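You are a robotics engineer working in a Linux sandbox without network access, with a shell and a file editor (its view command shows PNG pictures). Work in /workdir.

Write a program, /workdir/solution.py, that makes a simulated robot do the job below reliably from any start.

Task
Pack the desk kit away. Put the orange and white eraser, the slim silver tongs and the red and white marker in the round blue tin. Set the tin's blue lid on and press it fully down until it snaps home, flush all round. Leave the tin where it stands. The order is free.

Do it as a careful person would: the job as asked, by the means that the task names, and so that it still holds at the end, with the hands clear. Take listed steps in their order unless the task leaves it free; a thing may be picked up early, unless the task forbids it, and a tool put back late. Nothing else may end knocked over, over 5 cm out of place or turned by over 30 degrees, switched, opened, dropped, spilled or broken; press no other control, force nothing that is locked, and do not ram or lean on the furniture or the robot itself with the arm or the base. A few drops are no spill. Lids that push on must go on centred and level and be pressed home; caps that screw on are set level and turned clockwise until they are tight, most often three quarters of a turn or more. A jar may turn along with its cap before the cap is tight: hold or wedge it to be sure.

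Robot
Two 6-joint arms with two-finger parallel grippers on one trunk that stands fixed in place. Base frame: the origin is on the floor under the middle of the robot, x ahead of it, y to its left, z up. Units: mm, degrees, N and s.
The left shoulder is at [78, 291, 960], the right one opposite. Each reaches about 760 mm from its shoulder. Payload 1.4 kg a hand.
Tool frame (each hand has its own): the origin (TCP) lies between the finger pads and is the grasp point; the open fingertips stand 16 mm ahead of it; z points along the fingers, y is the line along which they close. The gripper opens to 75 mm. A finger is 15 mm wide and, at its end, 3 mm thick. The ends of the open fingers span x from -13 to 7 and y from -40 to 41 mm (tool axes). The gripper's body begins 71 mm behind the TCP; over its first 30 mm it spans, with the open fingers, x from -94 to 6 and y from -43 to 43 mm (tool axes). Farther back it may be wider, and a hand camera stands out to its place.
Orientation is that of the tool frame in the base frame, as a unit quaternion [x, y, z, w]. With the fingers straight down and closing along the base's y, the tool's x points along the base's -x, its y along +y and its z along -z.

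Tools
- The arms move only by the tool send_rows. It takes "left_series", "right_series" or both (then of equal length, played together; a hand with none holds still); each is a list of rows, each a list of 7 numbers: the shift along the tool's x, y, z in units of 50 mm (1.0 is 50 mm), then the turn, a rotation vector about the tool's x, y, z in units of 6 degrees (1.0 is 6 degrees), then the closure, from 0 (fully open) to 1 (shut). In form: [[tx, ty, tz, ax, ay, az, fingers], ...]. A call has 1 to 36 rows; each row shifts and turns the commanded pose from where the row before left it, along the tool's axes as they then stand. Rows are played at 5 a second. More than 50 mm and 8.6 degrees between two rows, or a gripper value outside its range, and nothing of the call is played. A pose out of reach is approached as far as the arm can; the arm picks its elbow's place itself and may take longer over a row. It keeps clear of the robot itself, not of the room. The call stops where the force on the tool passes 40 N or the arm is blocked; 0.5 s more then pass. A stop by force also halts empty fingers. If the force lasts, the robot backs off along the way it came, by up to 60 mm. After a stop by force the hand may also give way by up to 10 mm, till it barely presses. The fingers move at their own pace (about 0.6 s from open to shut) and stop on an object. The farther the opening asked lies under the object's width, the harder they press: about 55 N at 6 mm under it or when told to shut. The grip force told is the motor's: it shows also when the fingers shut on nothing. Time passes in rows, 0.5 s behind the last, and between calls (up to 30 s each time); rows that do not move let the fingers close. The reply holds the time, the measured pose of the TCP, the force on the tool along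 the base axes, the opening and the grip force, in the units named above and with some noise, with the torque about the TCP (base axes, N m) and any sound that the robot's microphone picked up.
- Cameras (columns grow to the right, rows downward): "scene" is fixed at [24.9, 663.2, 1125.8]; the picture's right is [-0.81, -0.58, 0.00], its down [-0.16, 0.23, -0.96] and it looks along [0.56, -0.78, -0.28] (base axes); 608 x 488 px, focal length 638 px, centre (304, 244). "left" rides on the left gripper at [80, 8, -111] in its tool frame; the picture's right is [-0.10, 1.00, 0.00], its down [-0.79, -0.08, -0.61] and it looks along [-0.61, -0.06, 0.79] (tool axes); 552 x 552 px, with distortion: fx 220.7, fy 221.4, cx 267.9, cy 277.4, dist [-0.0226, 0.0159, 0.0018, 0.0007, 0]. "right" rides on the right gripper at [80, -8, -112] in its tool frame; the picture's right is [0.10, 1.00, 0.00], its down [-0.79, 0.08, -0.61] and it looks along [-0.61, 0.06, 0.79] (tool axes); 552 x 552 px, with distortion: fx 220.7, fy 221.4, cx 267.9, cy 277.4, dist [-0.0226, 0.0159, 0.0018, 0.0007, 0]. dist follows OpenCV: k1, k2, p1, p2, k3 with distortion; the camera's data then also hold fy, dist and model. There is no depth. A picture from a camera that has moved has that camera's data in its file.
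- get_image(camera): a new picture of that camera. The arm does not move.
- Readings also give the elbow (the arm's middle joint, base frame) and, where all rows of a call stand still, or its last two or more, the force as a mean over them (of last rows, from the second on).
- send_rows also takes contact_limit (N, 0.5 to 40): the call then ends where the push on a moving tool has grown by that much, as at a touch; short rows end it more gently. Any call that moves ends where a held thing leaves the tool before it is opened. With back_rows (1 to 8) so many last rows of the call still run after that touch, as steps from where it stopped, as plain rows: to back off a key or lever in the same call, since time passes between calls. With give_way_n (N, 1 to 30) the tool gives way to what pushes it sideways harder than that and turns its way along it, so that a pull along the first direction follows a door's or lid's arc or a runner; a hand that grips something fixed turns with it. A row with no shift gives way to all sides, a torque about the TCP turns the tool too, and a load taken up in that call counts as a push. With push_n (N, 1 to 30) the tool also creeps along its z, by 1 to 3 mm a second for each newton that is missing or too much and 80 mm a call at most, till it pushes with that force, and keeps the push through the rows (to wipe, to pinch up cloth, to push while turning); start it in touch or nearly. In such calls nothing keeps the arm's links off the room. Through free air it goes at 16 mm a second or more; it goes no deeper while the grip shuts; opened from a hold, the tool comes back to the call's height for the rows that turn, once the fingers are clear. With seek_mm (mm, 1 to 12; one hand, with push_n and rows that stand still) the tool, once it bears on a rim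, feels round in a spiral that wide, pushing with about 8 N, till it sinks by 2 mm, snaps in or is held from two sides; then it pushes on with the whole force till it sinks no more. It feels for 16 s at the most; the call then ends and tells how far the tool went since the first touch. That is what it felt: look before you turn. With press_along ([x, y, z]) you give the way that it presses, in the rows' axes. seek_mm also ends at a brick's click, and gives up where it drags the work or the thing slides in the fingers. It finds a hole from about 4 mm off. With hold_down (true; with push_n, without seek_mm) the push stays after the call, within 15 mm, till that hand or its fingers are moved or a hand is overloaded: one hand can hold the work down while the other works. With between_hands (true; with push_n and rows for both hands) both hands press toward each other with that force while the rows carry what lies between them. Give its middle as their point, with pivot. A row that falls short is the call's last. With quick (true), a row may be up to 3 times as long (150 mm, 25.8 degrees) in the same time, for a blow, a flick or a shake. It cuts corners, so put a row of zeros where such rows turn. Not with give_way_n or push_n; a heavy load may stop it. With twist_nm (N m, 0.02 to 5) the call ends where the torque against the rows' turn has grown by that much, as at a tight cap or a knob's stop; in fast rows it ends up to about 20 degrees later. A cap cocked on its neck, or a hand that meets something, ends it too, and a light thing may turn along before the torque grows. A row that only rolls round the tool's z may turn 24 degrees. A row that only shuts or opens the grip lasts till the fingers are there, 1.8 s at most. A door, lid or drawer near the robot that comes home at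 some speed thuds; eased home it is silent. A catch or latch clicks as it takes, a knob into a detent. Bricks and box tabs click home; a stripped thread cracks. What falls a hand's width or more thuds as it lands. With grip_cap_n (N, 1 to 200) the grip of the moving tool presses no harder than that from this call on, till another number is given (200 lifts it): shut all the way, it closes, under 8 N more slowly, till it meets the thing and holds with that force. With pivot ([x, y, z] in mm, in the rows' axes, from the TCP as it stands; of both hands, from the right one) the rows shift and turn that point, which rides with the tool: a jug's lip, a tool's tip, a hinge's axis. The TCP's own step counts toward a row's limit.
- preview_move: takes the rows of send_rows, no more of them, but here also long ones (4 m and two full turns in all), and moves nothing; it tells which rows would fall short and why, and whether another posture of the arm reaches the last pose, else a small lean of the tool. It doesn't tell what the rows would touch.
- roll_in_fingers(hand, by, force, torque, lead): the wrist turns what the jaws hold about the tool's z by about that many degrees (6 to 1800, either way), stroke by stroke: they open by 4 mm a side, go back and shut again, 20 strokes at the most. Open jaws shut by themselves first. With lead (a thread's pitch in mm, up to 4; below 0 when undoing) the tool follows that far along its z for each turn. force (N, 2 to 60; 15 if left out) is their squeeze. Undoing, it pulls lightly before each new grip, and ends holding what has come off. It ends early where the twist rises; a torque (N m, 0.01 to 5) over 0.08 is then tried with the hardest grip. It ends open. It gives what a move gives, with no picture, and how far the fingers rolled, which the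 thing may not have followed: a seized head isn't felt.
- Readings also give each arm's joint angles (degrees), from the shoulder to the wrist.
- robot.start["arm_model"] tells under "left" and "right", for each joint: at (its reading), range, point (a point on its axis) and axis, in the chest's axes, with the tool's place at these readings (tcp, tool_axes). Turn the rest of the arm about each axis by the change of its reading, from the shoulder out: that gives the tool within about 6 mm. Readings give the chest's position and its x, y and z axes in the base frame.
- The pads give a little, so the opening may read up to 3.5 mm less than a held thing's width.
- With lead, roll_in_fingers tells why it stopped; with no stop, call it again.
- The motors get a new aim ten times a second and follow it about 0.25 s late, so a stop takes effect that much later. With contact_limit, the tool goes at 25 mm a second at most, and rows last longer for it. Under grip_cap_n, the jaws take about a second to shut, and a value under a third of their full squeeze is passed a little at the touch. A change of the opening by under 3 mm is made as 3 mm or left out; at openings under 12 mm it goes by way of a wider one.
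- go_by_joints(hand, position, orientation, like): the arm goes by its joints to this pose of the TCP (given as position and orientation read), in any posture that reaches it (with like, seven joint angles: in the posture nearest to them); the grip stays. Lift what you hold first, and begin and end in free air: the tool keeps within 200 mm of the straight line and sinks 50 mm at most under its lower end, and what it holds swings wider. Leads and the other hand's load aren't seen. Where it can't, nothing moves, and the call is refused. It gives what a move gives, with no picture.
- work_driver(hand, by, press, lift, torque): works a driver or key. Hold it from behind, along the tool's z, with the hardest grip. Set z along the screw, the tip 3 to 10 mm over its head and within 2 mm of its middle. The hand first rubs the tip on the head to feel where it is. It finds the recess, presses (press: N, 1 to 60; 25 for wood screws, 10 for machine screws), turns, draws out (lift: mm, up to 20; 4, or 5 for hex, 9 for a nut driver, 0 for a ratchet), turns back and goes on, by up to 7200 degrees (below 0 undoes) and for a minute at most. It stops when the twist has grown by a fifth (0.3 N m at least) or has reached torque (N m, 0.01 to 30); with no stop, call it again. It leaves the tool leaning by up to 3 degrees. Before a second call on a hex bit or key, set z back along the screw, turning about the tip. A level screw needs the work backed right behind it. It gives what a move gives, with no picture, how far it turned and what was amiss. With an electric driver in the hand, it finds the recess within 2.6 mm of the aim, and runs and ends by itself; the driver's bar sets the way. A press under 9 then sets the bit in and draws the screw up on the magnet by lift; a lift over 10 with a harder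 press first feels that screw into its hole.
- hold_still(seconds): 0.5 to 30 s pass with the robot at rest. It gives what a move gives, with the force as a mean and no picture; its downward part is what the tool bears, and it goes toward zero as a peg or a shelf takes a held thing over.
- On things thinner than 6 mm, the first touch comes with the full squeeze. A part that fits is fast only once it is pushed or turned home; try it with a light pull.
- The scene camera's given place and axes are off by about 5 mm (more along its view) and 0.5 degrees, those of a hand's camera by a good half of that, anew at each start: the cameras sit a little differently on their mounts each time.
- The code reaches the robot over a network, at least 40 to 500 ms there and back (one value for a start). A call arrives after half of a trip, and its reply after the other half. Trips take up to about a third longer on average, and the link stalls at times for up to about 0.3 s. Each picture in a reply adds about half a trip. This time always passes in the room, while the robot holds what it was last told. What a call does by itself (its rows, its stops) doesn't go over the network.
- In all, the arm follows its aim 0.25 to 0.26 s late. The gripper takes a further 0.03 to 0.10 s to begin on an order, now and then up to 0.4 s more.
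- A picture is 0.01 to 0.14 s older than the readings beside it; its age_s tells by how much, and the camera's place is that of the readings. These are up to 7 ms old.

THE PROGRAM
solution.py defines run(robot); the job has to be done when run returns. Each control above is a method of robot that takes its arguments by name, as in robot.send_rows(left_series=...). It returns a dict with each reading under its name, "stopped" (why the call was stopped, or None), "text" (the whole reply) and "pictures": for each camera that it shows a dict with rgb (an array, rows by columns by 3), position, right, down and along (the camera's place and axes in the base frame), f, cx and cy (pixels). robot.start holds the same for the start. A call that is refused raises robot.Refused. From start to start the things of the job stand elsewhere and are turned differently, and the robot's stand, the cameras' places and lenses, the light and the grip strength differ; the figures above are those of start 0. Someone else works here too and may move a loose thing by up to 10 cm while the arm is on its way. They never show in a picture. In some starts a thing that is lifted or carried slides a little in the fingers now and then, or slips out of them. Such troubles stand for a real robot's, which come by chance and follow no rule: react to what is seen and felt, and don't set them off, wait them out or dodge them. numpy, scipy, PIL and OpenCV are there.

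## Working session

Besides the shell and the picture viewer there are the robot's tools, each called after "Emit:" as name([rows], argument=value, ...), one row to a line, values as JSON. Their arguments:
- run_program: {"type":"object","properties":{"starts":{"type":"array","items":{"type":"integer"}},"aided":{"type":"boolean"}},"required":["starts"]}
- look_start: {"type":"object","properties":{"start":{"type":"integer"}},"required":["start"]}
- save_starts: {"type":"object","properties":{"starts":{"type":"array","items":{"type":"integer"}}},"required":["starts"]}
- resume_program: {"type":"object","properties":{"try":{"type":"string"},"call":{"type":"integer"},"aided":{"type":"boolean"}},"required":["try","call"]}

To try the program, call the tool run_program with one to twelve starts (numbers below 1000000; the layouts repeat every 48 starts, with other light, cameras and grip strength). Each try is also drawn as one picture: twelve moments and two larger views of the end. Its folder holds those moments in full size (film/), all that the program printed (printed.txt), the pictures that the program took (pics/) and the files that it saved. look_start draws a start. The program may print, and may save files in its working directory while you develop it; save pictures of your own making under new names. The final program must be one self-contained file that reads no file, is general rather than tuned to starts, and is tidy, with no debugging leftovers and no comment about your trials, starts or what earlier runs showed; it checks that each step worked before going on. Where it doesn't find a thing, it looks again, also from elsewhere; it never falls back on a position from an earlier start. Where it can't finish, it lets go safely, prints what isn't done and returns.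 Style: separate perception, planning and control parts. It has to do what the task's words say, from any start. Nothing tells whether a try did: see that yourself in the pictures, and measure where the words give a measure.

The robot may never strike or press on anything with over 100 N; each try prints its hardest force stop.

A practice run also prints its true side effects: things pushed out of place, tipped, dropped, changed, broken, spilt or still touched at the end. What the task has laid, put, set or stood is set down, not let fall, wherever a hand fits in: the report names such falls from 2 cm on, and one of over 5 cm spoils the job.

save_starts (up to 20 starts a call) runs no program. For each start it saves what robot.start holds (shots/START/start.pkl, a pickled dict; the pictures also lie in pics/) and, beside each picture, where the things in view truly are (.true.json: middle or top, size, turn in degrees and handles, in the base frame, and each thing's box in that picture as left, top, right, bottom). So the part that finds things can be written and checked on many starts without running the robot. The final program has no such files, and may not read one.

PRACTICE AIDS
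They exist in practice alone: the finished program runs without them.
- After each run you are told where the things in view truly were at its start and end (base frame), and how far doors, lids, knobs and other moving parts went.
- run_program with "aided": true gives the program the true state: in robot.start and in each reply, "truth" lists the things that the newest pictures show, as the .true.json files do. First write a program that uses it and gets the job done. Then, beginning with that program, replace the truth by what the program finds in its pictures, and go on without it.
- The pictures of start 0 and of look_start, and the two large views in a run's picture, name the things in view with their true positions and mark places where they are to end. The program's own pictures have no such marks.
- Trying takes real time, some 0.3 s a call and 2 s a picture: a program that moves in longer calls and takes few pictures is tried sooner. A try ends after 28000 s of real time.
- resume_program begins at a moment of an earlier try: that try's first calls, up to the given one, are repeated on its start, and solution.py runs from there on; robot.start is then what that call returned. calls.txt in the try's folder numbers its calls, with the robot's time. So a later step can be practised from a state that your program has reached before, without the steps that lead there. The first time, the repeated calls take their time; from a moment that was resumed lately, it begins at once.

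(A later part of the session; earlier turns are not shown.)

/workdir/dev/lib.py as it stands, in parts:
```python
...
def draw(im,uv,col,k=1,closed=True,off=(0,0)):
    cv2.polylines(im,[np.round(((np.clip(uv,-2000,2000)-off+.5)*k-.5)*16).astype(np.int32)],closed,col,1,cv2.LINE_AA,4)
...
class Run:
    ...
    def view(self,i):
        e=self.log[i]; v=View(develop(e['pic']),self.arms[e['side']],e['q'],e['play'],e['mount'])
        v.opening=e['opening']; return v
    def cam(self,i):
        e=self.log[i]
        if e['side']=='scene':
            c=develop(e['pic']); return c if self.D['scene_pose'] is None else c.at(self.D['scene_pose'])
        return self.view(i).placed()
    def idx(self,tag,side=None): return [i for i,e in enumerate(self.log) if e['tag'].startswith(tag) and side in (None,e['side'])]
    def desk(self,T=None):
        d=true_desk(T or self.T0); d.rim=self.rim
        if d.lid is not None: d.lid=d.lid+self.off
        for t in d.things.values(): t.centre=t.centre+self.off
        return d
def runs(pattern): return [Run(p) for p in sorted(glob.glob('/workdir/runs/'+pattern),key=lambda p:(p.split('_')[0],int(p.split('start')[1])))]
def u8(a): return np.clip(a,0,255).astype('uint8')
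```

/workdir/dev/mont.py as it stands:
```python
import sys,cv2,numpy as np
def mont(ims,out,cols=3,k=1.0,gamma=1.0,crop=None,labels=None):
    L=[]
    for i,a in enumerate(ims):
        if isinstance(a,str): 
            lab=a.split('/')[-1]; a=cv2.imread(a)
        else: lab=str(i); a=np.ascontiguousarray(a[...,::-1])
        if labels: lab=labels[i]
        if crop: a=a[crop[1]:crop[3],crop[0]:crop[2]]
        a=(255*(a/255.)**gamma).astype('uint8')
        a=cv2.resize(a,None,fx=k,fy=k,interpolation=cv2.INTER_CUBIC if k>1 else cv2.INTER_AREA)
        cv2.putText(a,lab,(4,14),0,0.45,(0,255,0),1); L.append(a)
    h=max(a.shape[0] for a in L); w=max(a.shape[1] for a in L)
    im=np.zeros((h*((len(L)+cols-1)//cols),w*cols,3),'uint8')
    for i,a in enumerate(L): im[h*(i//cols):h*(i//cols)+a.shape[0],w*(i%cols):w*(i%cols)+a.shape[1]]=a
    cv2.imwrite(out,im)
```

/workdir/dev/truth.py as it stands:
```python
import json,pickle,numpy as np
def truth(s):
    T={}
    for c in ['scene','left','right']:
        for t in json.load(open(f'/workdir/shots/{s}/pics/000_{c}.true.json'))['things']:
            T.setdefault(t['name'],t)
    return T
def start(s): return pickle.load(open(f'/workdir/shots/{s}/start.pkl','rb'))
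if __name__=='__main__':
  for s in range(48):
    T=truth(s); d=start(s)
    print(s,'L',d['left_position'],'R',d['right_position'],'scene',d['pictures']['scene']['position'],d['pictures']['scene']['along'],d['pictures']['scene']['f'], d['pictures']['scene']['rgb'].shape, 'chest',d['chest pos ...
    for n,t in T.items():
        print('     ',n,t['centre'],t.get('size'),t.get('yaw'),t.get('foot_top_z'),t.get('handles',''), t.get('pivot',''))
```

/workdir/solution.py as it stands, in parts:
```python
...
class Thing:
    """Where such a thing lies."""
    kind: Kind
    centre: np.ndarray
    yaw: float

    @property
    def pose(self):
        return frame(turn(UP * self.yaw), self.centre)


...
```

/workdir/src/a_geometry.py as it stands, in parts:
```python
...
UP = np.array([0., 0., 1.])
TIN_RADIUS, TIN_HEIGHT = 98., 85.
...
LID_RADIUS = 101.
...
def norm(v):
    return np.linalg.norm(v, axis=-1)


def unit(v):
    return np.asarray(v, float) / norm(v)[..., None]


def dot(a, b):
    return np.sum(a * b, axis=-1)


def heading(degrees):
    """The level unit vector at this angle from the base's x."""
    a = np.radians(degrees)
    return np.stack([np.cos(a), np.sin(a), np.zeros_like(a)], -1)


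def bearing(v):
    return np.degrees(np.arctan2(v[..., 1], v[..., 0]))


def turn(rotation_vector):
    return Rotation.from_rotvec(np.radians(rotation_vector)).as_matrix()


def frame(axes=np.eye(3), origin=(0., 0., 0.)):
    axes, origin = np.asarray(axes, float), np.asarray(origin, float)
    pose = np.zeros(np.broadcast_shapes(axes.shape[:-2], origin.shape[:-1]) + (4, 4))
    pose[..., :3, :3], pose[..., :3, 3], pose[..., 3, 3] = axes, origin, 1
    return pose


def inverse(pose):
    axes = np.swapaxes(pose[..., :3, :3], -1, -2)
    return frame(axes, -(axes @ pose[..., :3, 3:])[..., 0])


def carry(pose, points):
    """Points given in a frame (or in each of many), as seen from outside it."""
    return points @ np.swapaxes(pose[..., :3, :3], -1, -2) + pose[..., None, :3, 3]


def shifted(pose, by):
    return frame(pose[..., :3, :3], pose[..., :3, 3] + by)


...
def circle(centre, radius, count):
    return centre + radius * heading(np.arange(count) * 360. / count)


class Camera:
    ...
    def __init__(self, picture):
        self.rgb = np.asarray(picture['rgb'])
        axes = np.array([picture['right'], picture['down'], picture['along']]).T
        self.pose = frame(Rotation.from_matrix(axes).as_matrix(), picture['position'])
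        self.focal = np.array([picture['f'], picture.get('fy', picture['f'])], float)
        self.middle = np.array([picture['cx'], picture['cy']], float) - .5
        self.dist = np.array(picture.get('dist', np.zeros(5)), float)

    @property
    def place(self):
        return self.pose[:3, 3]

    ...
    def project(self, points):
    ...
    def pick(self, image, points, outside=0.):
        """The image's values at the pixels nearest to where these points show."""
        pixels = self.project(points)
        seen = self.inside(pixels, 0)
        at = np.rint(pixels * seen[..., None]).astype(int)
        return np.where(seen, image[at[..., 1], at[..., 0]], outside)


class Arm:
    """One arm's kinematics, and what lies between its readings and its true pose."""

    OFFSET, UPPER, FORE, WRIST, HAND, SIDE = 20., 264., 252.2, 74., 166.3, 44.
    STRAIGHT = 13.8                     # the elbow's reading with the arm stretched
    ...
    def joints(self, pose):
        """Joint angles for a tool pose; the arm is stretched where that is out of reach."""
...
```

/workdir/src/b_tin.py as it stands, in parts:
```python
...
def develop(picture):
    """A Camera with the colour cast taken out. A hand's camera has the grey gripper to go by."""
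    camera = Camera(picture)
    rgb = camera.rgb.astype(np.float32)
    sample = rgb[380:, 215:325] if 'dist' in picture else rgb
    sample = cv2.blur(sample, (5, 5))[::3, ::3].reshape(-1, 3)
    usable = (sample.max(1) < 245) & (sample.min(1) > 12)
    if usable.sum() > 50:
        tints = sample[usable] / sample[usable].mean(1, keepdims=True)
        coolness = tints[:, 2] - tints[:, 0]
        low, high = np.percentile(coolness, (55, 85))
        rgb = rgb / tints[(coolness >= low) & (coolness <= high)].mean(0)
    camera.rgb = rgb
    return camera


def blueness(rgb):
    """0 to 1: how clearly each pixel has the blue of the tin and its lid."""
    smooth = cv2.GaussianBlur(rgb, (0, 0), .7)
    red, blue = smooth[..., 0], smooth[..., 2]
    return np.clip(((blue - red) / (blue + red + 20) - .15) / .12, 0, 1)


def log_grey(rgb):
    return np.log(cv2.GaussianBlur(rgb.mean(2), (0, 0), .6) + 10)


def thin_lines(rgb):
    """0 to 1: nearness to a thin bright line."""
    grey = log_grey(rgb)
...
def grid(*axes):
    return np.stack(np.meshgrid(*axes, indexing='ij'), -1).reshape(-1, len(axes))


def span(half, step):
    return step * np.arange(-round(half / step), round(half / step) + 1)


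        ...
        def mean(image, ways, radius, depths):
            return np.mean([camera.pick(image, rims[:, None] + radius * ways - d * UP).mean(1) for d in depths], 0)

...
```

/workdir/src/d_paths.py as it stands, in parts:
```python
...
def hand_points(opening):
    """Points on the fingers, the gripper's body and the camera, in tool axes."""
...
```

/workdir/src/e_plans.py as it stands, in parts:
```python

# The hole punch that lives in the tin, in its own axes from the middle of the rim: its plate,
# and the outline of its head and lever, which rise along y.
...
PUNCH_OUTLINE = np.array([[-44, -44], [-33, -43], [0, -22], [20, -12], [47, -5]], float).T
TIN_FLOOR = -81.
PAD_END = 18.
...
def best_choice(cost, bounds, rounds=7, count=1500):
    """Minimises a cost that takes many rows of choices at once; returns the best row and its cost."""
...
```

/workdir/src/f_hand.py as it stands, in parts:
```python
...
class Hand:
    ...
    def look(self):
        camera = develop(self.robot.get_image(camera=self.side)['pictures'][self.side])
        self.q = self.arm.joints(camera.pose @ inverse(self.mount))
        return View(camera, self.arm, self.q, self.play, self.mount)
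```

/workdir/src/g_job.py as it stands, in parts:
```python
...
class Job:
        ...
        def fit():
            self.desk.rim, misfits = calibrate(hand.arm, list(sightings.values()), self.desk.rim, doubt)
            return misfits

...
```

View /tmp/m1.png

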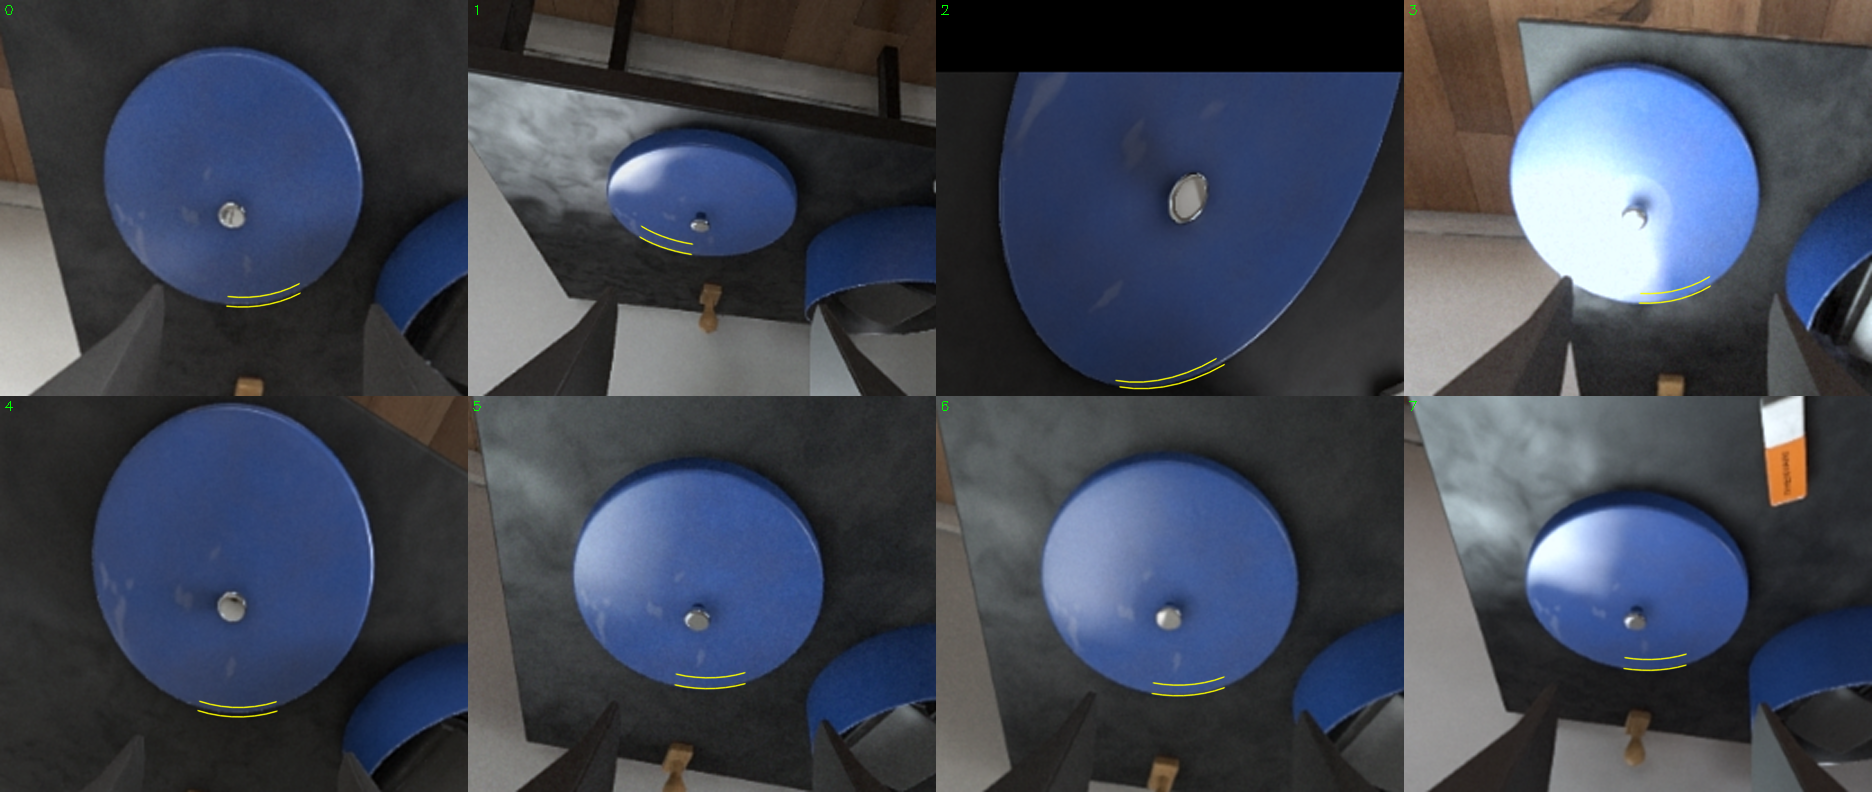

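View /tmp/m2.png

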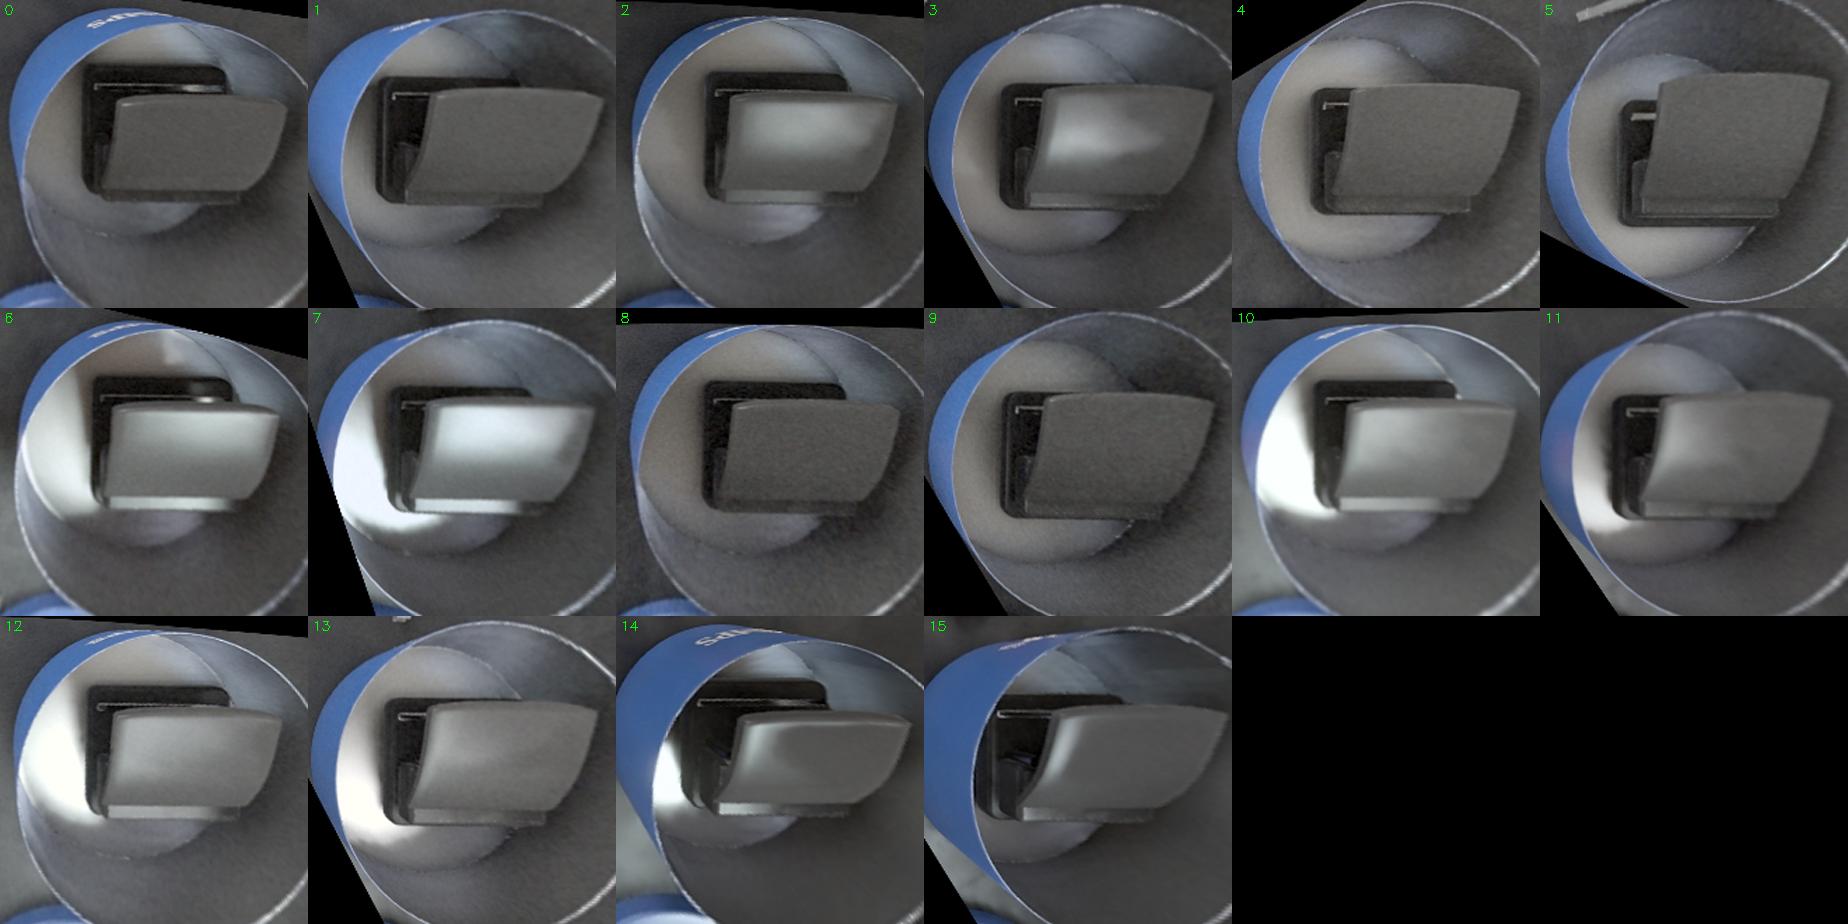

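```bash
cd /workdir; python3 - <<'E'
p='src/a_geometry.py'; s=open(p).read()
s=s.replace('''        return np.where(seen, image[at[..., 1], at[..., 0]], outside)
''','''        return np.where(seen, image[at[..., 1], at[..., 0]], outside)

    def sample(self, pixels):
        """The log colour levels at these pixels; NaN where the picture shows nothing of the room."""
        at = np.moveaxis(pixels, -1, 0)[::-1]
        return np.stack([map_coordinates(level, at, order=1, cval=np.nan) for level in self.levels], -1)
''')
s=s.replace('''        self.dist = np.array(picture.get('dist', np.zeros(5)), float)
''','''        self.dist = np.array(picture.get('dist', np.zeros(5)), float)
        self.levels = None
''')
open(p,'w').write(s)
p='src/b_tin.py'; s=open(p).read()
s=s.replace('''    camera.rgb = rgb
    return camera
''','''    camera.rgb = rgb
    camera.levels = np.log(cv2.GaussianBlur(rgb, (0, 0), .8) + 12).transpose(2, 0, 1).copy()
    return camera


def blank_hand(camera, mount, opening):
    """Blanks what a hand's picture shows of the hand itself, and its corners, where the lens is not true."""
    points = hand_points(opening)
    fingers = points[:, 2] > -70
    wrist = grid([-94., 6.], [-45., 45.], [-71., -125.])
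    rows, columns = np.indices(camera.rgb.shape[:2])
    blank = (np.hypot(columns - camera.middle[0], rows - camera.middle[1]) > 1.4 * camera.focal[0]).astype(np.uint8)
    for part in (points[fingers & (points[:, 1] > 0)], points[fingers & (points[:, 1] < 0)], wrist):
        pixels = camera.at(mount).project(part)
        cv2.fillConvexPoly(blank, cv2.convexHull(pixels[pixels[:, 0] > -1e3].astype(np.int32)), 1)
    camera.levels[:, cv2.dilate(blank, np.ones((7, 7), np.uint8)) > 0] = np.nan
''')
open(p,'w').write(s)
p='src/f_hand.py'; s=open(p).read()
s=s.replace('''        self.q = self.arm.joints(camera.pose @ inverse(self.mount))
''','''        self.q = self.arm.joints(camera.pose @ inverse(self.mount))
        blank_hand(camera, shifted(self.mount, self.arm.mount_shift), self.opening)
''')
open(p,'w').write(s)
p='dev/lib.py'; s=open(p).read()
s=s.replace("        v.opening=e['opening']; return v","        blank_hand(v.camera,shifted(e['mount'],v.arm.mount_shift),e['opening']); return v")
open(p,'w').write(s)
E
cat > src/c_things.py <<'E'


def ramp(value, low, high):
    return np.clip((value - low) / (high - low), 0, 1)


def seen_mean(values, unseen=0.):
    """The mean along the last axis of the values that are not NaN."""
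    count = np.isfinite(values).sum(-1)
    return np.where(count > 0, np.nansum(values, -1) / np.maximum(count, 1), unseen)


def redness(levels):
    red, green, blue = np.moveaxis(levels, -1, 0)
    return ramp(red - green - 1.2 * np.abs(green - blue), .1, .45)


def orangeness(levels):
    red, green, blue = np.moveaxis(levels, -1, 0)
    return ramp(np.minimum(red - green, 1.6 * (green - blue)), .06, .25)


def whiteness(levels):
    return ramp(np.ptp(levels, axis=-1), .4, .15) * ramp(levels.mean(-1), 3.7, 4.3)


def box_section(x, half_width, bottom, top):
    return [(x, -half_width, bottom), (x, half_width, bottom), (x, half_width, top), (x, -half_width, top)]


def round_section(x, radius, count=16):
    return np.roll(circle(x * UP, radius, count), 1, axis=1)


@dataclass(eq=False)
class Kind:
    """One of the things to be packed. It lies along its own x."""
    name: str
    size: tuple
    sections: np.ndarray                # its outline at each end and wherever its colour changes
    colours: tuple                      # a colour's test and the stretch along x that has to pass it
    most_roll: float                    # how far the line of the fingers may slope when they take it
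    most_offset: float                  # how far from its middle it may be held

    @property
    def points(self):
        length, width, height = np.array(self.size) / 2
        section = grid([-width, 0., width], [-height, height])
        if self.sections.shape[1] > 4:
            section = height * heading(np.arange(0., 360., 45.))[:, :2]
        return np.array([(x, y, z) for x in np.linspace(-length, length, int(length / 5) + 1) for y, z in section])


ERASER = Kind('eraser', (62., 22., 12.), np.array([box_section(x, 11, -6, 6) for x in (-31, 9, 31)], float),
              ((orangeness, -28, 5), (whiteness, 13, 28)), 14., 16.)
MARKER = Kind('marker', (135., 19., 18.), np.array([round_section(x, 9) for x in (-67.5, -62, 20, 67.5)]),
              ((redness, 24, 64), (whiteness, -56, 16)), 20., 42.)
TONGS = Kind('tongs', (120., 11., 7.), np.array([box_section(-60, 4.5, -3.5, 7), box_section(60, 4, -3.5, -.5)]),
             (), 7., 30.)
KINDS = ERASER, MARKER, TONGS
# The lid, about its own z from the middle of its lower edge.
LID_SECTIONS = np.array([circle(height * UP, radius, 48) for radius, height in ((LID_RADIUS, 0), (100.5, 14))])
KNOB_HEIGHT = 28.


@dataclass
class Thing:
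    """Where such a thing lies."""
    kind: Kind
    centre: np.ndarray
    yaw: float

    @property
    def pose(self):
        return frame(turn(UP * self.yaw), self.centre)


def level_poses(centres, yaws):
    return frame(turn(np.asarray(yaws)[..., None] * UP), centres)


def behind_tin(camera, rim, points):
    """Which points the tin hides or holds."""
    start = (points - rim)[..., :2]
    rise = np.clip((rim[2] - points[..., 2:]) / np.maximum(camera.place[2] - points[..., 2:], 1), 0, 1)
    way = rise * (camera.place - points)[..., :2]
    nearest = start + way * np.clip(-dot(start, way) / (dot(way, way) + 1e-9), 0, 1)[..., None]
    return (norm(nearest) < TIN_RADIUS + 3) & (points[..., 2] < rim[2])


def table_colours(camera, rim, points):
    return np.where(behind_tin(camera, rim, points)[..., None], np.nan, camera.sample(camera.project(points)))


def likeness(camera, rim, kind, poses):
    """For each pose: how much (0 to 1) the picture shows such a thing there, and what share of it is in view."""
    half = kind.size[0] / 2
    x = np.linspace(5 - half, half - 5, 9)
    first, last = kind.sections[[0, -1]]
    sections = first + (last - first) * ((x + half) / (2 * half))[:, None, None]
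    eye = unit(carry(inverse(poses), camera.place[None])[:, 0])
    across = unit(np.cross([1., 0., 0.], eye))
    extents = np.einsum('skc,nc->nsk', sections, across)
    spine = np.c_[x, 0 * x, sections[..., 2].max(1) - .3 * kind.size[2] / 2]
    flanks = [np.c_[x, 0 * x, 0 * x] + across[:, None] * offsets[..., None]
              for offsets in (extents.max(2) + 4, extents.min(2) - 4)]
    beyond = half + (5 + kind.size[2] / 2 * np.abs(eye[:, 0])) / norm(eye[:, 1:])
    ends = beyond[:, None, None] * [[-1, 0, 0], [1, 0, 0]]
    probes = np.concatenate([np.broadcast_to(spine, flanks[0].shape), *flanks, ends], 1)
    on, left, right, past = np.split(table_colours(camera, rim, carry(poses, probes)), [9, 18, 27], axis=1)
    if kind.colours:
        terms = [seen_mean(test(on[:, (x > low) & (x < high)])) for test, low, high in kind.colours]
        terms += [.25 + .75 * seen_mean(ramp(norm(on - side), .1, .6)) for side in (left, right)]
    else:
        terms = [seen_mean(ramp((on - side).mean(-1), .03, .25)) for side in (left, right)]
        terms += [seen_mean(ramp(on[..., 0] - on[..., 2], .4, .2))]
    steps = np.nan_to_num(ramp(norm(on[:, [0, -1]] - past), .08, .45), nan=.5)
    return np.prod(terms, 0) * np.prod(.45 + .55 * steps, 1), np.isfinite(on + left + right)[..., 0].mean(1)


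def likely_poses(camera, rim, kind, around, reach):
    """Poses worth trying: those with the thing's coloured or shiny part on a spot that stands out."""
    steps = span(reach, 2.5)
    spots = around + grid(steps, steps, [0.])
    levels = table_colours(camera, rim, spots)
    cue, middle = levels.mean(-1), 0.
    if kind.colours:
        test, low, high = kind.colours[0]
        cue, middle = test(levels), (low + high) / 2
    cue = np.nan_to_num(cue, nan=9.).reshape(len(steps), -1).astype(np.float32)
    size = int(kind.size[1] / 1.25) | 1
    cue = np.where(cue < 9, cv2.morphologyEx(cue, cv2.MORPH_TOPHAT, np.ones((size, size), np.uint8)), 0)
    cue = cv2.GaussianBlur(cue, (0, 0), kind.size[1] / 12)
    cue = (cue * (cue >= cv2.dilate(cue, np.ones((3, 1), np.uint8)))
           * (cue >= .9 * cv2.dilate(cue, np.ones((1, 3), np.uint8)))).ravel()
    spots = spots[np.argsort(-cue)[:min(500, (cue > .05).sum())]]
    return level_poses(spots[:, None], np.arange(0., 360., 6.)).reshape(-1, 4, 4) @ frame(origin=[-middle, 0, 0])


def best_nearby(score, pose, shift, yaw, rounds=4):
    """The level pose within `shift` (along and across) and `yaw` of this one that scores best, and its score."""
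    def poses(choices):
        return pose @ level_poses(choices * [1, 1, 0], choices[:, 2])

    bounds = [(-shift[0], shift[0]), (-shift[1], shift[1]), (-yaw, yaw)]
    choice, cost = best_choice(lambda choices: -score(poses(choices)), bounds, rounds, 150)
    return poses(choice[None])[0], -cost


def search_thing(cameras, desk, kind, around, reach):
    """Where within `reach` such a thing lies on the table, and how sure (0 to 1) the pictures are of it."""
    around = np.r_[around[:2], desk.table + kind.size[2] / 2]
    candidates = []
    for camera in cameras:
        poses = likely_poses(camera, desk.rim, kind, around, reach)
        if len(poses):
            scores = np.prod(likeness(camera, desk.rim, kind, poses), 0)
            for _ in range(2):
                best = poses[scores.argmax()]
                if scores.max() > .15 and all(norm((best - other)[:3, 3]) > 12 for other in candidates):
                    candidates.append(best)
                scores[norm((poses - best)[:, :3, 3]) < 60] = 0
    found = None, 0.
    for candidate in candidates:
        scores, weights, poses = [], [], []
        for camera in cameras:
            pose, _ = best_nearby(lambda p: np.prod(likeness(camera, desk.rim, kind, p), 0), candidate,
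                                  (10 if kind.colours else 30, 7), 7, 2)
            score, share = likeness(camera, desk.rim, kind, pose[None])
            sight = camera.place - pose[:3, 3]
            scores.append(score[0])
            weights.append(share[0] ** 2 * ramp(sight[2] / dot(sight, sight), 1 / 2000, 1 / 500))
            poses.append(pose)
        votes = np.multiply(scores, weights)
        sureness = votes.sum() / (sum(weights) + .3)
        if sureness > found[1]:
            found = (cameras[votes.argmax()], poses[votes.argmax()]), sureness
    if found[0] is None:
        return found
    camera, pose = found[0]
    return Thing(kind, pose[:3, 3], bearing(pose[:3, 0])), found[1]
E
cat > dev/t52.py <<'E'
from lib import *
for r in runs(sys.argv[1] if len(sys.argv)>1 else '016_*'):
    d=r.desk(); cams=[r.cam(i) for i in r.idx('survey')]; out=f'{r.s:3d}'
    for k in KINDS:
        t0=time.time(); t,s=search_thing(cams,d,k,d.rim,480); T=d.things[k]
        e=(t.centre-T.centre)@T.pose[:3,:3] if t else None
        out+=f' | {k.name} {s:.2f} '+(f'{e[0]:6.1f}{e[1]:6.1f}{(t.yaw-T.yaw+180)%360-180:7.1f}' if t else 'none')+f' {time.time()-t0:.1f}s'
    print(out)
E
cd dev; python3 t52.py
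```

```text
  0 | eraser 0.93    6.0  -0.0   -4.3 3.8s | marker 0.85    2.8   6.0    1.8 1.0s | tongs 0.77   -5.0  -4.5   -3.8 4.4s
  5 | eraser 0.87    4.5  -2.5   -5.7 4.1s | marker 0.65   -3.3   5.2    3.0 0.7s | tongs 0.74    7.6  -3.9   -1.2 4.9s
  6 | eraser 0.90   -2.1  -0.7   -5.8 3.6s | marker 0.86    1.8  -0.6    0.7 1.0s | tongs 0.88   -1.5  -5.0  177.5 4.6s
  9 | eraser 0.92    7.7  -1.5   -4.7 3.7s | marker 0.87   -6.3  -1.0   -1.6 1.0s | tongs 0.89    5.7   1.7   -1.7 4.5s
 13 | eraser 0.93   -4.0   0.3   -5.8 4.2s | marker 0.86    4.7   0.8   -2.2 0.6s | tongs 0.86    4.5  -0.1   -3.5 4.5s
 20 | eraser 0.93   -2.3   0.6   -6.8 3.1s | marker 0.64    0.1  -5.1   -3.4 1.1s | tongs 0.89   -3.0   3.6   -4.0 2.7s
 29 | eraser 0.84    2.5   5.0   -5.2 2.1s | marker 0.80   -2.7  -6.0   -1.7 0.9s | tongs 0.83   -1.2   3.3 -174.3 2.8s
 35 | eraser 0.75    2.9   2.4   -1.4 2.3s | marker 0.89   -2.6   1.1    3.6 0.5s | tongs 0.85   -3.5  -1.8 -179.0 3.0s
 36 | eraser 0.93    1.9   1.5   -4.8 3.3s | marker 0.82    1.6  -1.6    1.8 1.1s | tongs 0.91    2.8   2.5    2.6 3.8s
 40 | eraser 0.88    1.4  -2.0    0.6 2.2s | marker 0.85   -4.4  -3.7   -0.8 0.5s | tongs 0.80   -0.8   1.5  173.7 4.0s
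 44 | eraser 0.93    1.5   1.6    2.4 3.3s | marker 0.80   -2.5  -1.7   -0.8 0.7s | tongs 0.92   -1.8  -5.3    0.1 4.6s
 47 | eraser 0.88    1.8  -3.7   -5.4 3.8s | marker 0.80   -3.6  -3.8    2.7 1.1s | tongs 0.93    5.6   4.2   -0.3 4.4s
```

```bash
cd /workdir; python3 - <<'E'
p='src/c_things.py'; s=open(p).read()
a=s.index("def search_thing(")
s=s[:a]+'''def visible_edges(camera, sections, pose):
    """Points, in a convex body's axes, on those of its edges that face the camera, and the edges' directions."""
    eye = carry(inverse(pose), camera.place[None])[0]
    following = np.roll(sections, -1, 1)
    facing = dot(np.cross((following - sections)[:-1], np.diff(sections, axis=0)), eye - sections[:-1]) > 0
    axis, count = (sections[-1] - sections[0]).mean(0), sections.shape[1]
    faces = np.vstack([[axis @ (sections[0, 0] - eye) > 0] * count, facing, [axis @ (eye - sections[-1, 0]) > 0] * count])
    rings = faces[:-1] | faces[1:]
    lengthwise = (np.logical_or if count == 4 else np.logical_xor)(facing, np.roll(facing, 1, 1))
    starts = np.vstack([sections[rings], sections[:-1][lengthwise]])
    return edge_points(camera, pose, starts, np.vstack([following[rings], sections[1:][lengthwise]]))


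def edge_points(camera, pose, starts, ends):
    """Points a few pixels apart on straight edges given in a body's axes, and the edges' directions."""
    pixels = norm(camera.project(carry(pose, ends)) - camera.project(carry(pose, starts)))
    counts = np.clip(np.ceil(pixels / 5), 1, 30).astype(int)
    parts = np.concatenate([(np.arange(count) + .5) / count for count in counts])
    ways = np.repeat(ends - starts, counts, 0)
    return np.repeat(starts, counts, 0) + parts[:, None] * ways, unit(ways)


def edge_contrast(camera, poses, points, ways, gap=1.3):
    """0 to 1 for each pose and edge point: how much the picture differs to the edge's two sides."""
    here = camera.project(carry(poses, points))
    across = gap * unit(camera.project(carry(poses, points + ways)) - here + 1e-9)[..., ::-1] * [1, -1]
    step = norm(camera.sample(here + across) - camera.sample(here - across))
    return step / (step + .35)


def fit_edges(camera, rim, sections, pose, shift, yaw):
    """The level pose near this one at which a body's edges stand out best, and how well (0 to 1)."""
    for gap, share in ((2.5, 1.), (1.3, .3)):
        points, ways = visible_edges(camera, sections, pose)
        shown = ~behind_tin(camera, rim, carry(pose, points))
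        pose, score = best_nearby(lambda p: seen_mean(edge_contrast(camera, p, points[shown], ways[shown], gap)),
                                  pose, share * np.array(shift), share * yaw)
    return pose, score


def search_thing(cameras, desk, kind, around, reach):
    """Where within `reach` such a thing lies on the table, and how sure (0 to 1) the pictures are of it."""
    around = np.r_[around[:2], desk.table + kind.size[2] / 2]
    candidates = []
    for camera in cameras:
        poses = likely_poses(camera, desk.rim, kind, around, reach)
        if len(poses):
            scores = np.prod(likeness(camera, desk.rim, kind, poses), 0)
            for _ in range(2):
                best = poses[scores.argmax()]
                if scores.max() > .15 and all(norm((best - other)[:3, 3]) > 12 for other in candidates):
                    candidates.append(best)
                scores[norm((poses - best)[:, :3, 3]) < 60] = 0
    if not candidates:
        return None, 0.
    sureness, camera, pose = max((weigh(cameras, desk.rim, kind, pose) for pose in candidates), key=lambda w: w[0])
    ways_round = [pose, pose @ frame(turn(180 * UP))][:1 if kind.colours else 2]
    pose, _ = max((fit_edges(camera, desk.rim, kind.sections, pose, (14, 8), 9) for pose in ways_round),
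                  key=lambda fit: fit[1])
    return Thing(kind, pose[:3, 3], bearing(pose[:3, 0])), sureness


def weigh(cameras, rim, kind, candidate):
    """How well the pictures together bear out a thing near this pose, the best of them, and the pose in it."""
    scores, weights, poses = [], [], []
    for camera in cameras:
        pose, _ = best_nearby(lambda p: np.prod(likeness(camera, rim, kind, p), 0), candidate,
                              (10 if kind.colours else 30, 7), 7, 2)
        score, share = likeness(camera, rim, kind, pose[None])
        sight = camera.place - pose[:3, 3]
        scores.append(score[0])
        weights.append(share[0] ** 2 * ramp(sight[2] / dot(sight, sight), 1 / 2000, 1 / 500))
        poses.append(pose)
    votes = np.multiply(scores, weights)
    return votes.sum() / (sum(weights) + .3), cameras[votes.argmax()], poses[votes.argmax()]


def search_lid(cameras, desk, around, reach):
    """The middle of the lid's lower edge as it lies on the table, and how sure the pictures are of it."""
    spots = np.r_[around[:2], desk.table] + grid(span(reach, 8.), span(reach, 8.), [0.])
    spots = spots[norm((spots - desk.rim)[:, :2]) > TIN_RADIUS + LID_RADIUS - 10]
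    top = LID_SECTIONS[-1, 0, 2] * UP
    votes, weights = [], []
    for camera in cameras:
        inner, outer = (table_colours(camera, desk.rim, spots[:, None] + circle(top, radius, 20)) for radius in (88., 122.))
        blue, beside = (ramp(levels[..., 2] - levels[..., 0], .2, .5) for levels in (inner, outer))
        weights.append(np.isfinite(blue + beside).mean(1) ** 2)
        glare = ramp(inner.min(-1), 5.1, 5.4) * (seen_mean(blue)[:, None] > .2)
        votes.append(weights[-1] * (seen_mean(np.maximum(blue, glare)) - seen_mean(beside)))
    sureness = np.sum(votes, 0) / (np.sum(weights, 0) + .3)
    best = sureness.argmax()
    camera = cameras[np.argmax(np.array(votes)[:, best])]
    return fit_edges(camera, desk.rim, LID_SECTIONS, frame(origin=spots[best]), (20, 20), 0)[0][:3, 3], sureness[best]


# The hole punch that lives in the tin, in its own axes from the middle of the rim: its plate,
# and the outline of its head and lever, which rise along y.
PUNCH_PLATE = -37.5, 77.5, 52.5, -69.
PUNCH_ENDS = -35., 75.
PUNCH_OUTLINE = np.array([[-44, -44], [-33, -43], [0, -22], [20, -12], [47, -5]], float).T


def punch_yaw(cameras, rim):
    """Which way the punch's x points, by the edges of its lever."""
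    sides = np.array([np.c_[np.full(5, x), PUNCH_OUTLINE.T] for x in PUNCH_ENDS])
    starts = np.vstack([*sides[:, :-1], sides[0, [0, 1, -1]]])
    ends = np.vstack([*sides[:, 1:], sides[1, [0, 1, -1]]])
    poses = level_poses(rim, np.arange(0., 360., 1.5))
    scores = sum(seen_mean(edge_contrast(camera, poses, *edge_points(camera, poses[0], starts, ends), 2.))
                 for camera in cameras)
    return bearing(poses[scores.argmax(), :3, 0]), scores / len(cameras)
'''
open(p,'w').write(s)
p='src/e_plans.py'; s=open(p).read()
a=s.index("# The hole punch that"); b=s.index("TIN_FLOOR")
s=s[:a]+s[b:]
open(p,'w').write(s)
E
cat > dev/t52.py <<'E'
from lib import *
for r in runs(sys.argv[1] if len(sys.argv)>1 else '016_*'):
    d=r.desk(); cams=[r.cam(i) for i in r.idx('survey')]; out=f'{r.s:3d}'
    for k in KINDS:
        t0=time.time(); t,s=search_thing(cams,d,k,d.rim,480); T=d.things[k]
        e=(t.centre-T.centre)@T.pose[:3,:3] if t else None
        out+=f' | {k.name} {s:.2f} '+(f'{e[0]:6.1f}{e[1]:6.1f}{(t.yaw-T.yaw+180)%360-180:7.1f}' if t else 'none')
        cs=[]
        for c in cams:
            c=c.at(c.pose); c.levels=c.levels.copy(); m=np.zeros((552,552),'uint8'); px=c.project(carry(T.pose,k.points*[1,2,2])); px=px[px[:,0]>-1e3]
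            if len(px): cv2.fillConvexPoly(m,cv2.convexHull(px.astype('int32')),1)
            c.levels[:,m>0]=np.nan; cs.append(c)
        t,s=search_thing(cs,d,k,d.rim,480); out+=f' f{s:.2f}'
    l,s=search_lid(cams,d,d.rim,450); out+=f' | lid {s:.2f} {(l-d.lid)[:2]}'
    y,sc=punch_yaw([r.cam(i) for i in r.idx('cal','left')],d.rim); far=np.abs((np.arange(0,360,1.5)-y+180)%360-180)>15
    print(out,f'| punch {(y-d.punch_yaw+180)%360-180:.1f} {sc.max():.2f} {sc[far].max():.2f}')
E
cd dev; time python3 t52.py
```

```text
Traceback (most recent call last):
  File "/workdir/dev/t52.py", line 12, in <module>
    c.levels[:,m>0]=np.nan; cs.append(c)
    ~~~~~~~~^^^^^^^
IndexError: boolean index did not match indexed array along axis 1; size of axis is 488 but size of corresponding boolean axis is 552

real	0m5.326s
user	0m4.923s
sys	0m0.905s
```

```bash
cd /workdir/dev; sed -i "s/and side in (None,e\['side'\])\]/and (side==e['side'] or side is None and e['side']!='scene')]/" lib.py; time python3 t52.py
```

```text
  0 | eraser 0.93   -0.3   0.7   -0.8 f0.27 | marker 0.85   -1.0   8.0   -0.2 f0.00 | tongs 0.75   -0.8  -4.6   -1.1 f0.59 | lid 0.81 [-2.4 -0.9] | punch 0.0 0.55 0.40
  5 | eraser 0.87   -1.3  -0.9    0.2 f0.31 | marker 0.65    0.7   5.4   -0.5 f0.00 | tongs 0.74    4.8  -2.2   -0.6 f0.47 | lid 0.83 [0.8 0.9] | punch 1.5 0.57 0.39
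  6 | eraser 0.90   -0.6  -0.8   -1.5 f0.23 | marker 0.83    2.0  -2.3   -0.5 f0.00 | tongs 0.87   -0.7  -3.4    0.0 f0.41 | lid 0.74 [-1.2 -1.3] | punch -0.0 0.53 0.36
  9 | eraser 0.92    2.4   1.2    1.6 f0.69 | marker 0.87   -4.8   4.9   -0.6 f0.00 | tongs 0.89    0.8  -0.8   -1.2 f0.69 | lid 0.82 [ 2.4 -2.1] | punch 0.0 0.68 0.47
 13 | eraser 0.93   -2.3  -2.4   -0.9 f0.25 | marker 0.86    5.2   2.2   -1.5 f0.00 | tongs 0.85    3.7  -1.7   -1.6 f0.57 | lid 0.85 [-3.6 -2.5] | punch 0.0 0.55 0.38
 20 | eraser 0.93   -4.0  -0.2    0.4 f0.46 | marker 0.64    3.2  -3.1    0.3 f0.00 | tongs 0.89   -3.4   0.7   -0.2 f0.60 | lid 0.75 [ 1.1 -2.5] | punch 1.5 0.61 0.41
 29 | eraser 0.84    1.6   3.1   -0.6 f0.31 | marker 0.85    0.2  -4.4   -0.1 f0.00 | tongs 0.85    5.0   0.6   -0.6 f0.41 | lid 0.72 [ 0.9 -0.4] | punch 1.5 0.61 0.40
 35 | eraser 0.75    1.6   0.1    0.1 f0.57 | marker 0.88   -2.2   1.2   -0.2 f0.00 | tongs 0.83   -2.7  -2.4    0.8 f0.59 | lid 0.81 [ 0.2 -0.2] | punch 1.5 0.63 0.44
 36 | eraser 0.93   -0.4   0.7   -0.3 f0.32 | marker 0.81    3.2  -0.5   -1.1 f0.00 | tongs 0.90    1.1   2.8    0.2 f0.54 | lid 0.74 [ 2.5 -0.6] | punch 1.5 0.55 0.40
 40 | eraser 0.88   -3.9  -2.2   -0.4 f0.56 | marker 0.84   -1.7  -1.7   -0.4 f0.00 | tongs 0.77   -1.9   2.2   -1.0 f0.51 | lid 0.83 [-1.  -1.9] | punch 1.5 0.64 0.44
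 44 | eraser 0.93    0.2   0.6   -0.1 f0.38 | marker 0.80   -0.4  -0.8   -0.6 f0.00 | tongs 0.92   -0.1  -2.1    0.1 f0.42 | lid 0.72 [ 2.7 -1.1] | punch 1.5 0.59 0.42
 47 | eraser 0.88   -3.0  -0.0    0.4 f0.20 | marker 0.80    0.7   0.6    1.2 f0.00 | tongs 0.93    3.0   1.5    0.2 f0.57 | lid 0.77 [ 4.4 -1.3] | punch 0.0 0.52 0.39
real	2m42.661s
user	3m2.244s
sys	0m11.060s
```

```bash
cd /workdir/dev; cat > t53.py <<'E'
from lib import *
ims=[];lab=[]
for r in runs('016_*'):
    d=r.desk(); cams=[r.cam(i) for i in r.idx('survey')]
    for k in (ERASER,TONGS):
        T=d.things[k]; cs=[]
        for c in cams:
            c=c.at(c.pose); c.levels=c.levels.copy(); m=np.zeros((552,552),'uint8'); px=c.project(carry(T.pose,k.points*[1,2,2])); px=px[px[:,0]>-1e3]
            if len(px): cv2.fillConvexPoly(m,cv2.convexHull(px.astype('int32')),1)
            c.levels[:,m>0]=np.nan; cs.append(c)
        t,s=search_thing(cs,d,k,d.rim,480)
        if s>.4:
            _,c,p=weigh(cs,d.rim,k,t.pose); im=u8(c.rgb).copy(); draw(im,cv2.convexHull(c.project(carry(t.pose,k.points*[1.1,1.8,1])).astype('float32'))[:,0],(0,255,0))
            u=c.project(t.centre).astype(int); ims.append(np.pad(im,((90,90),(90,90),(0,0)))[u[1]:u[1]+180,u[0]:u[0]+180]); lab.append(f'{r.s} {k.name} {s:.2f} {(t.centre-d.rim)[:2].round()}')
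mont(ims,'/tmp/m1.png',cols=6,k=1.7,gamma=.8,labels=lab)
E
python3 t53.py
```

```text
(no output)
```

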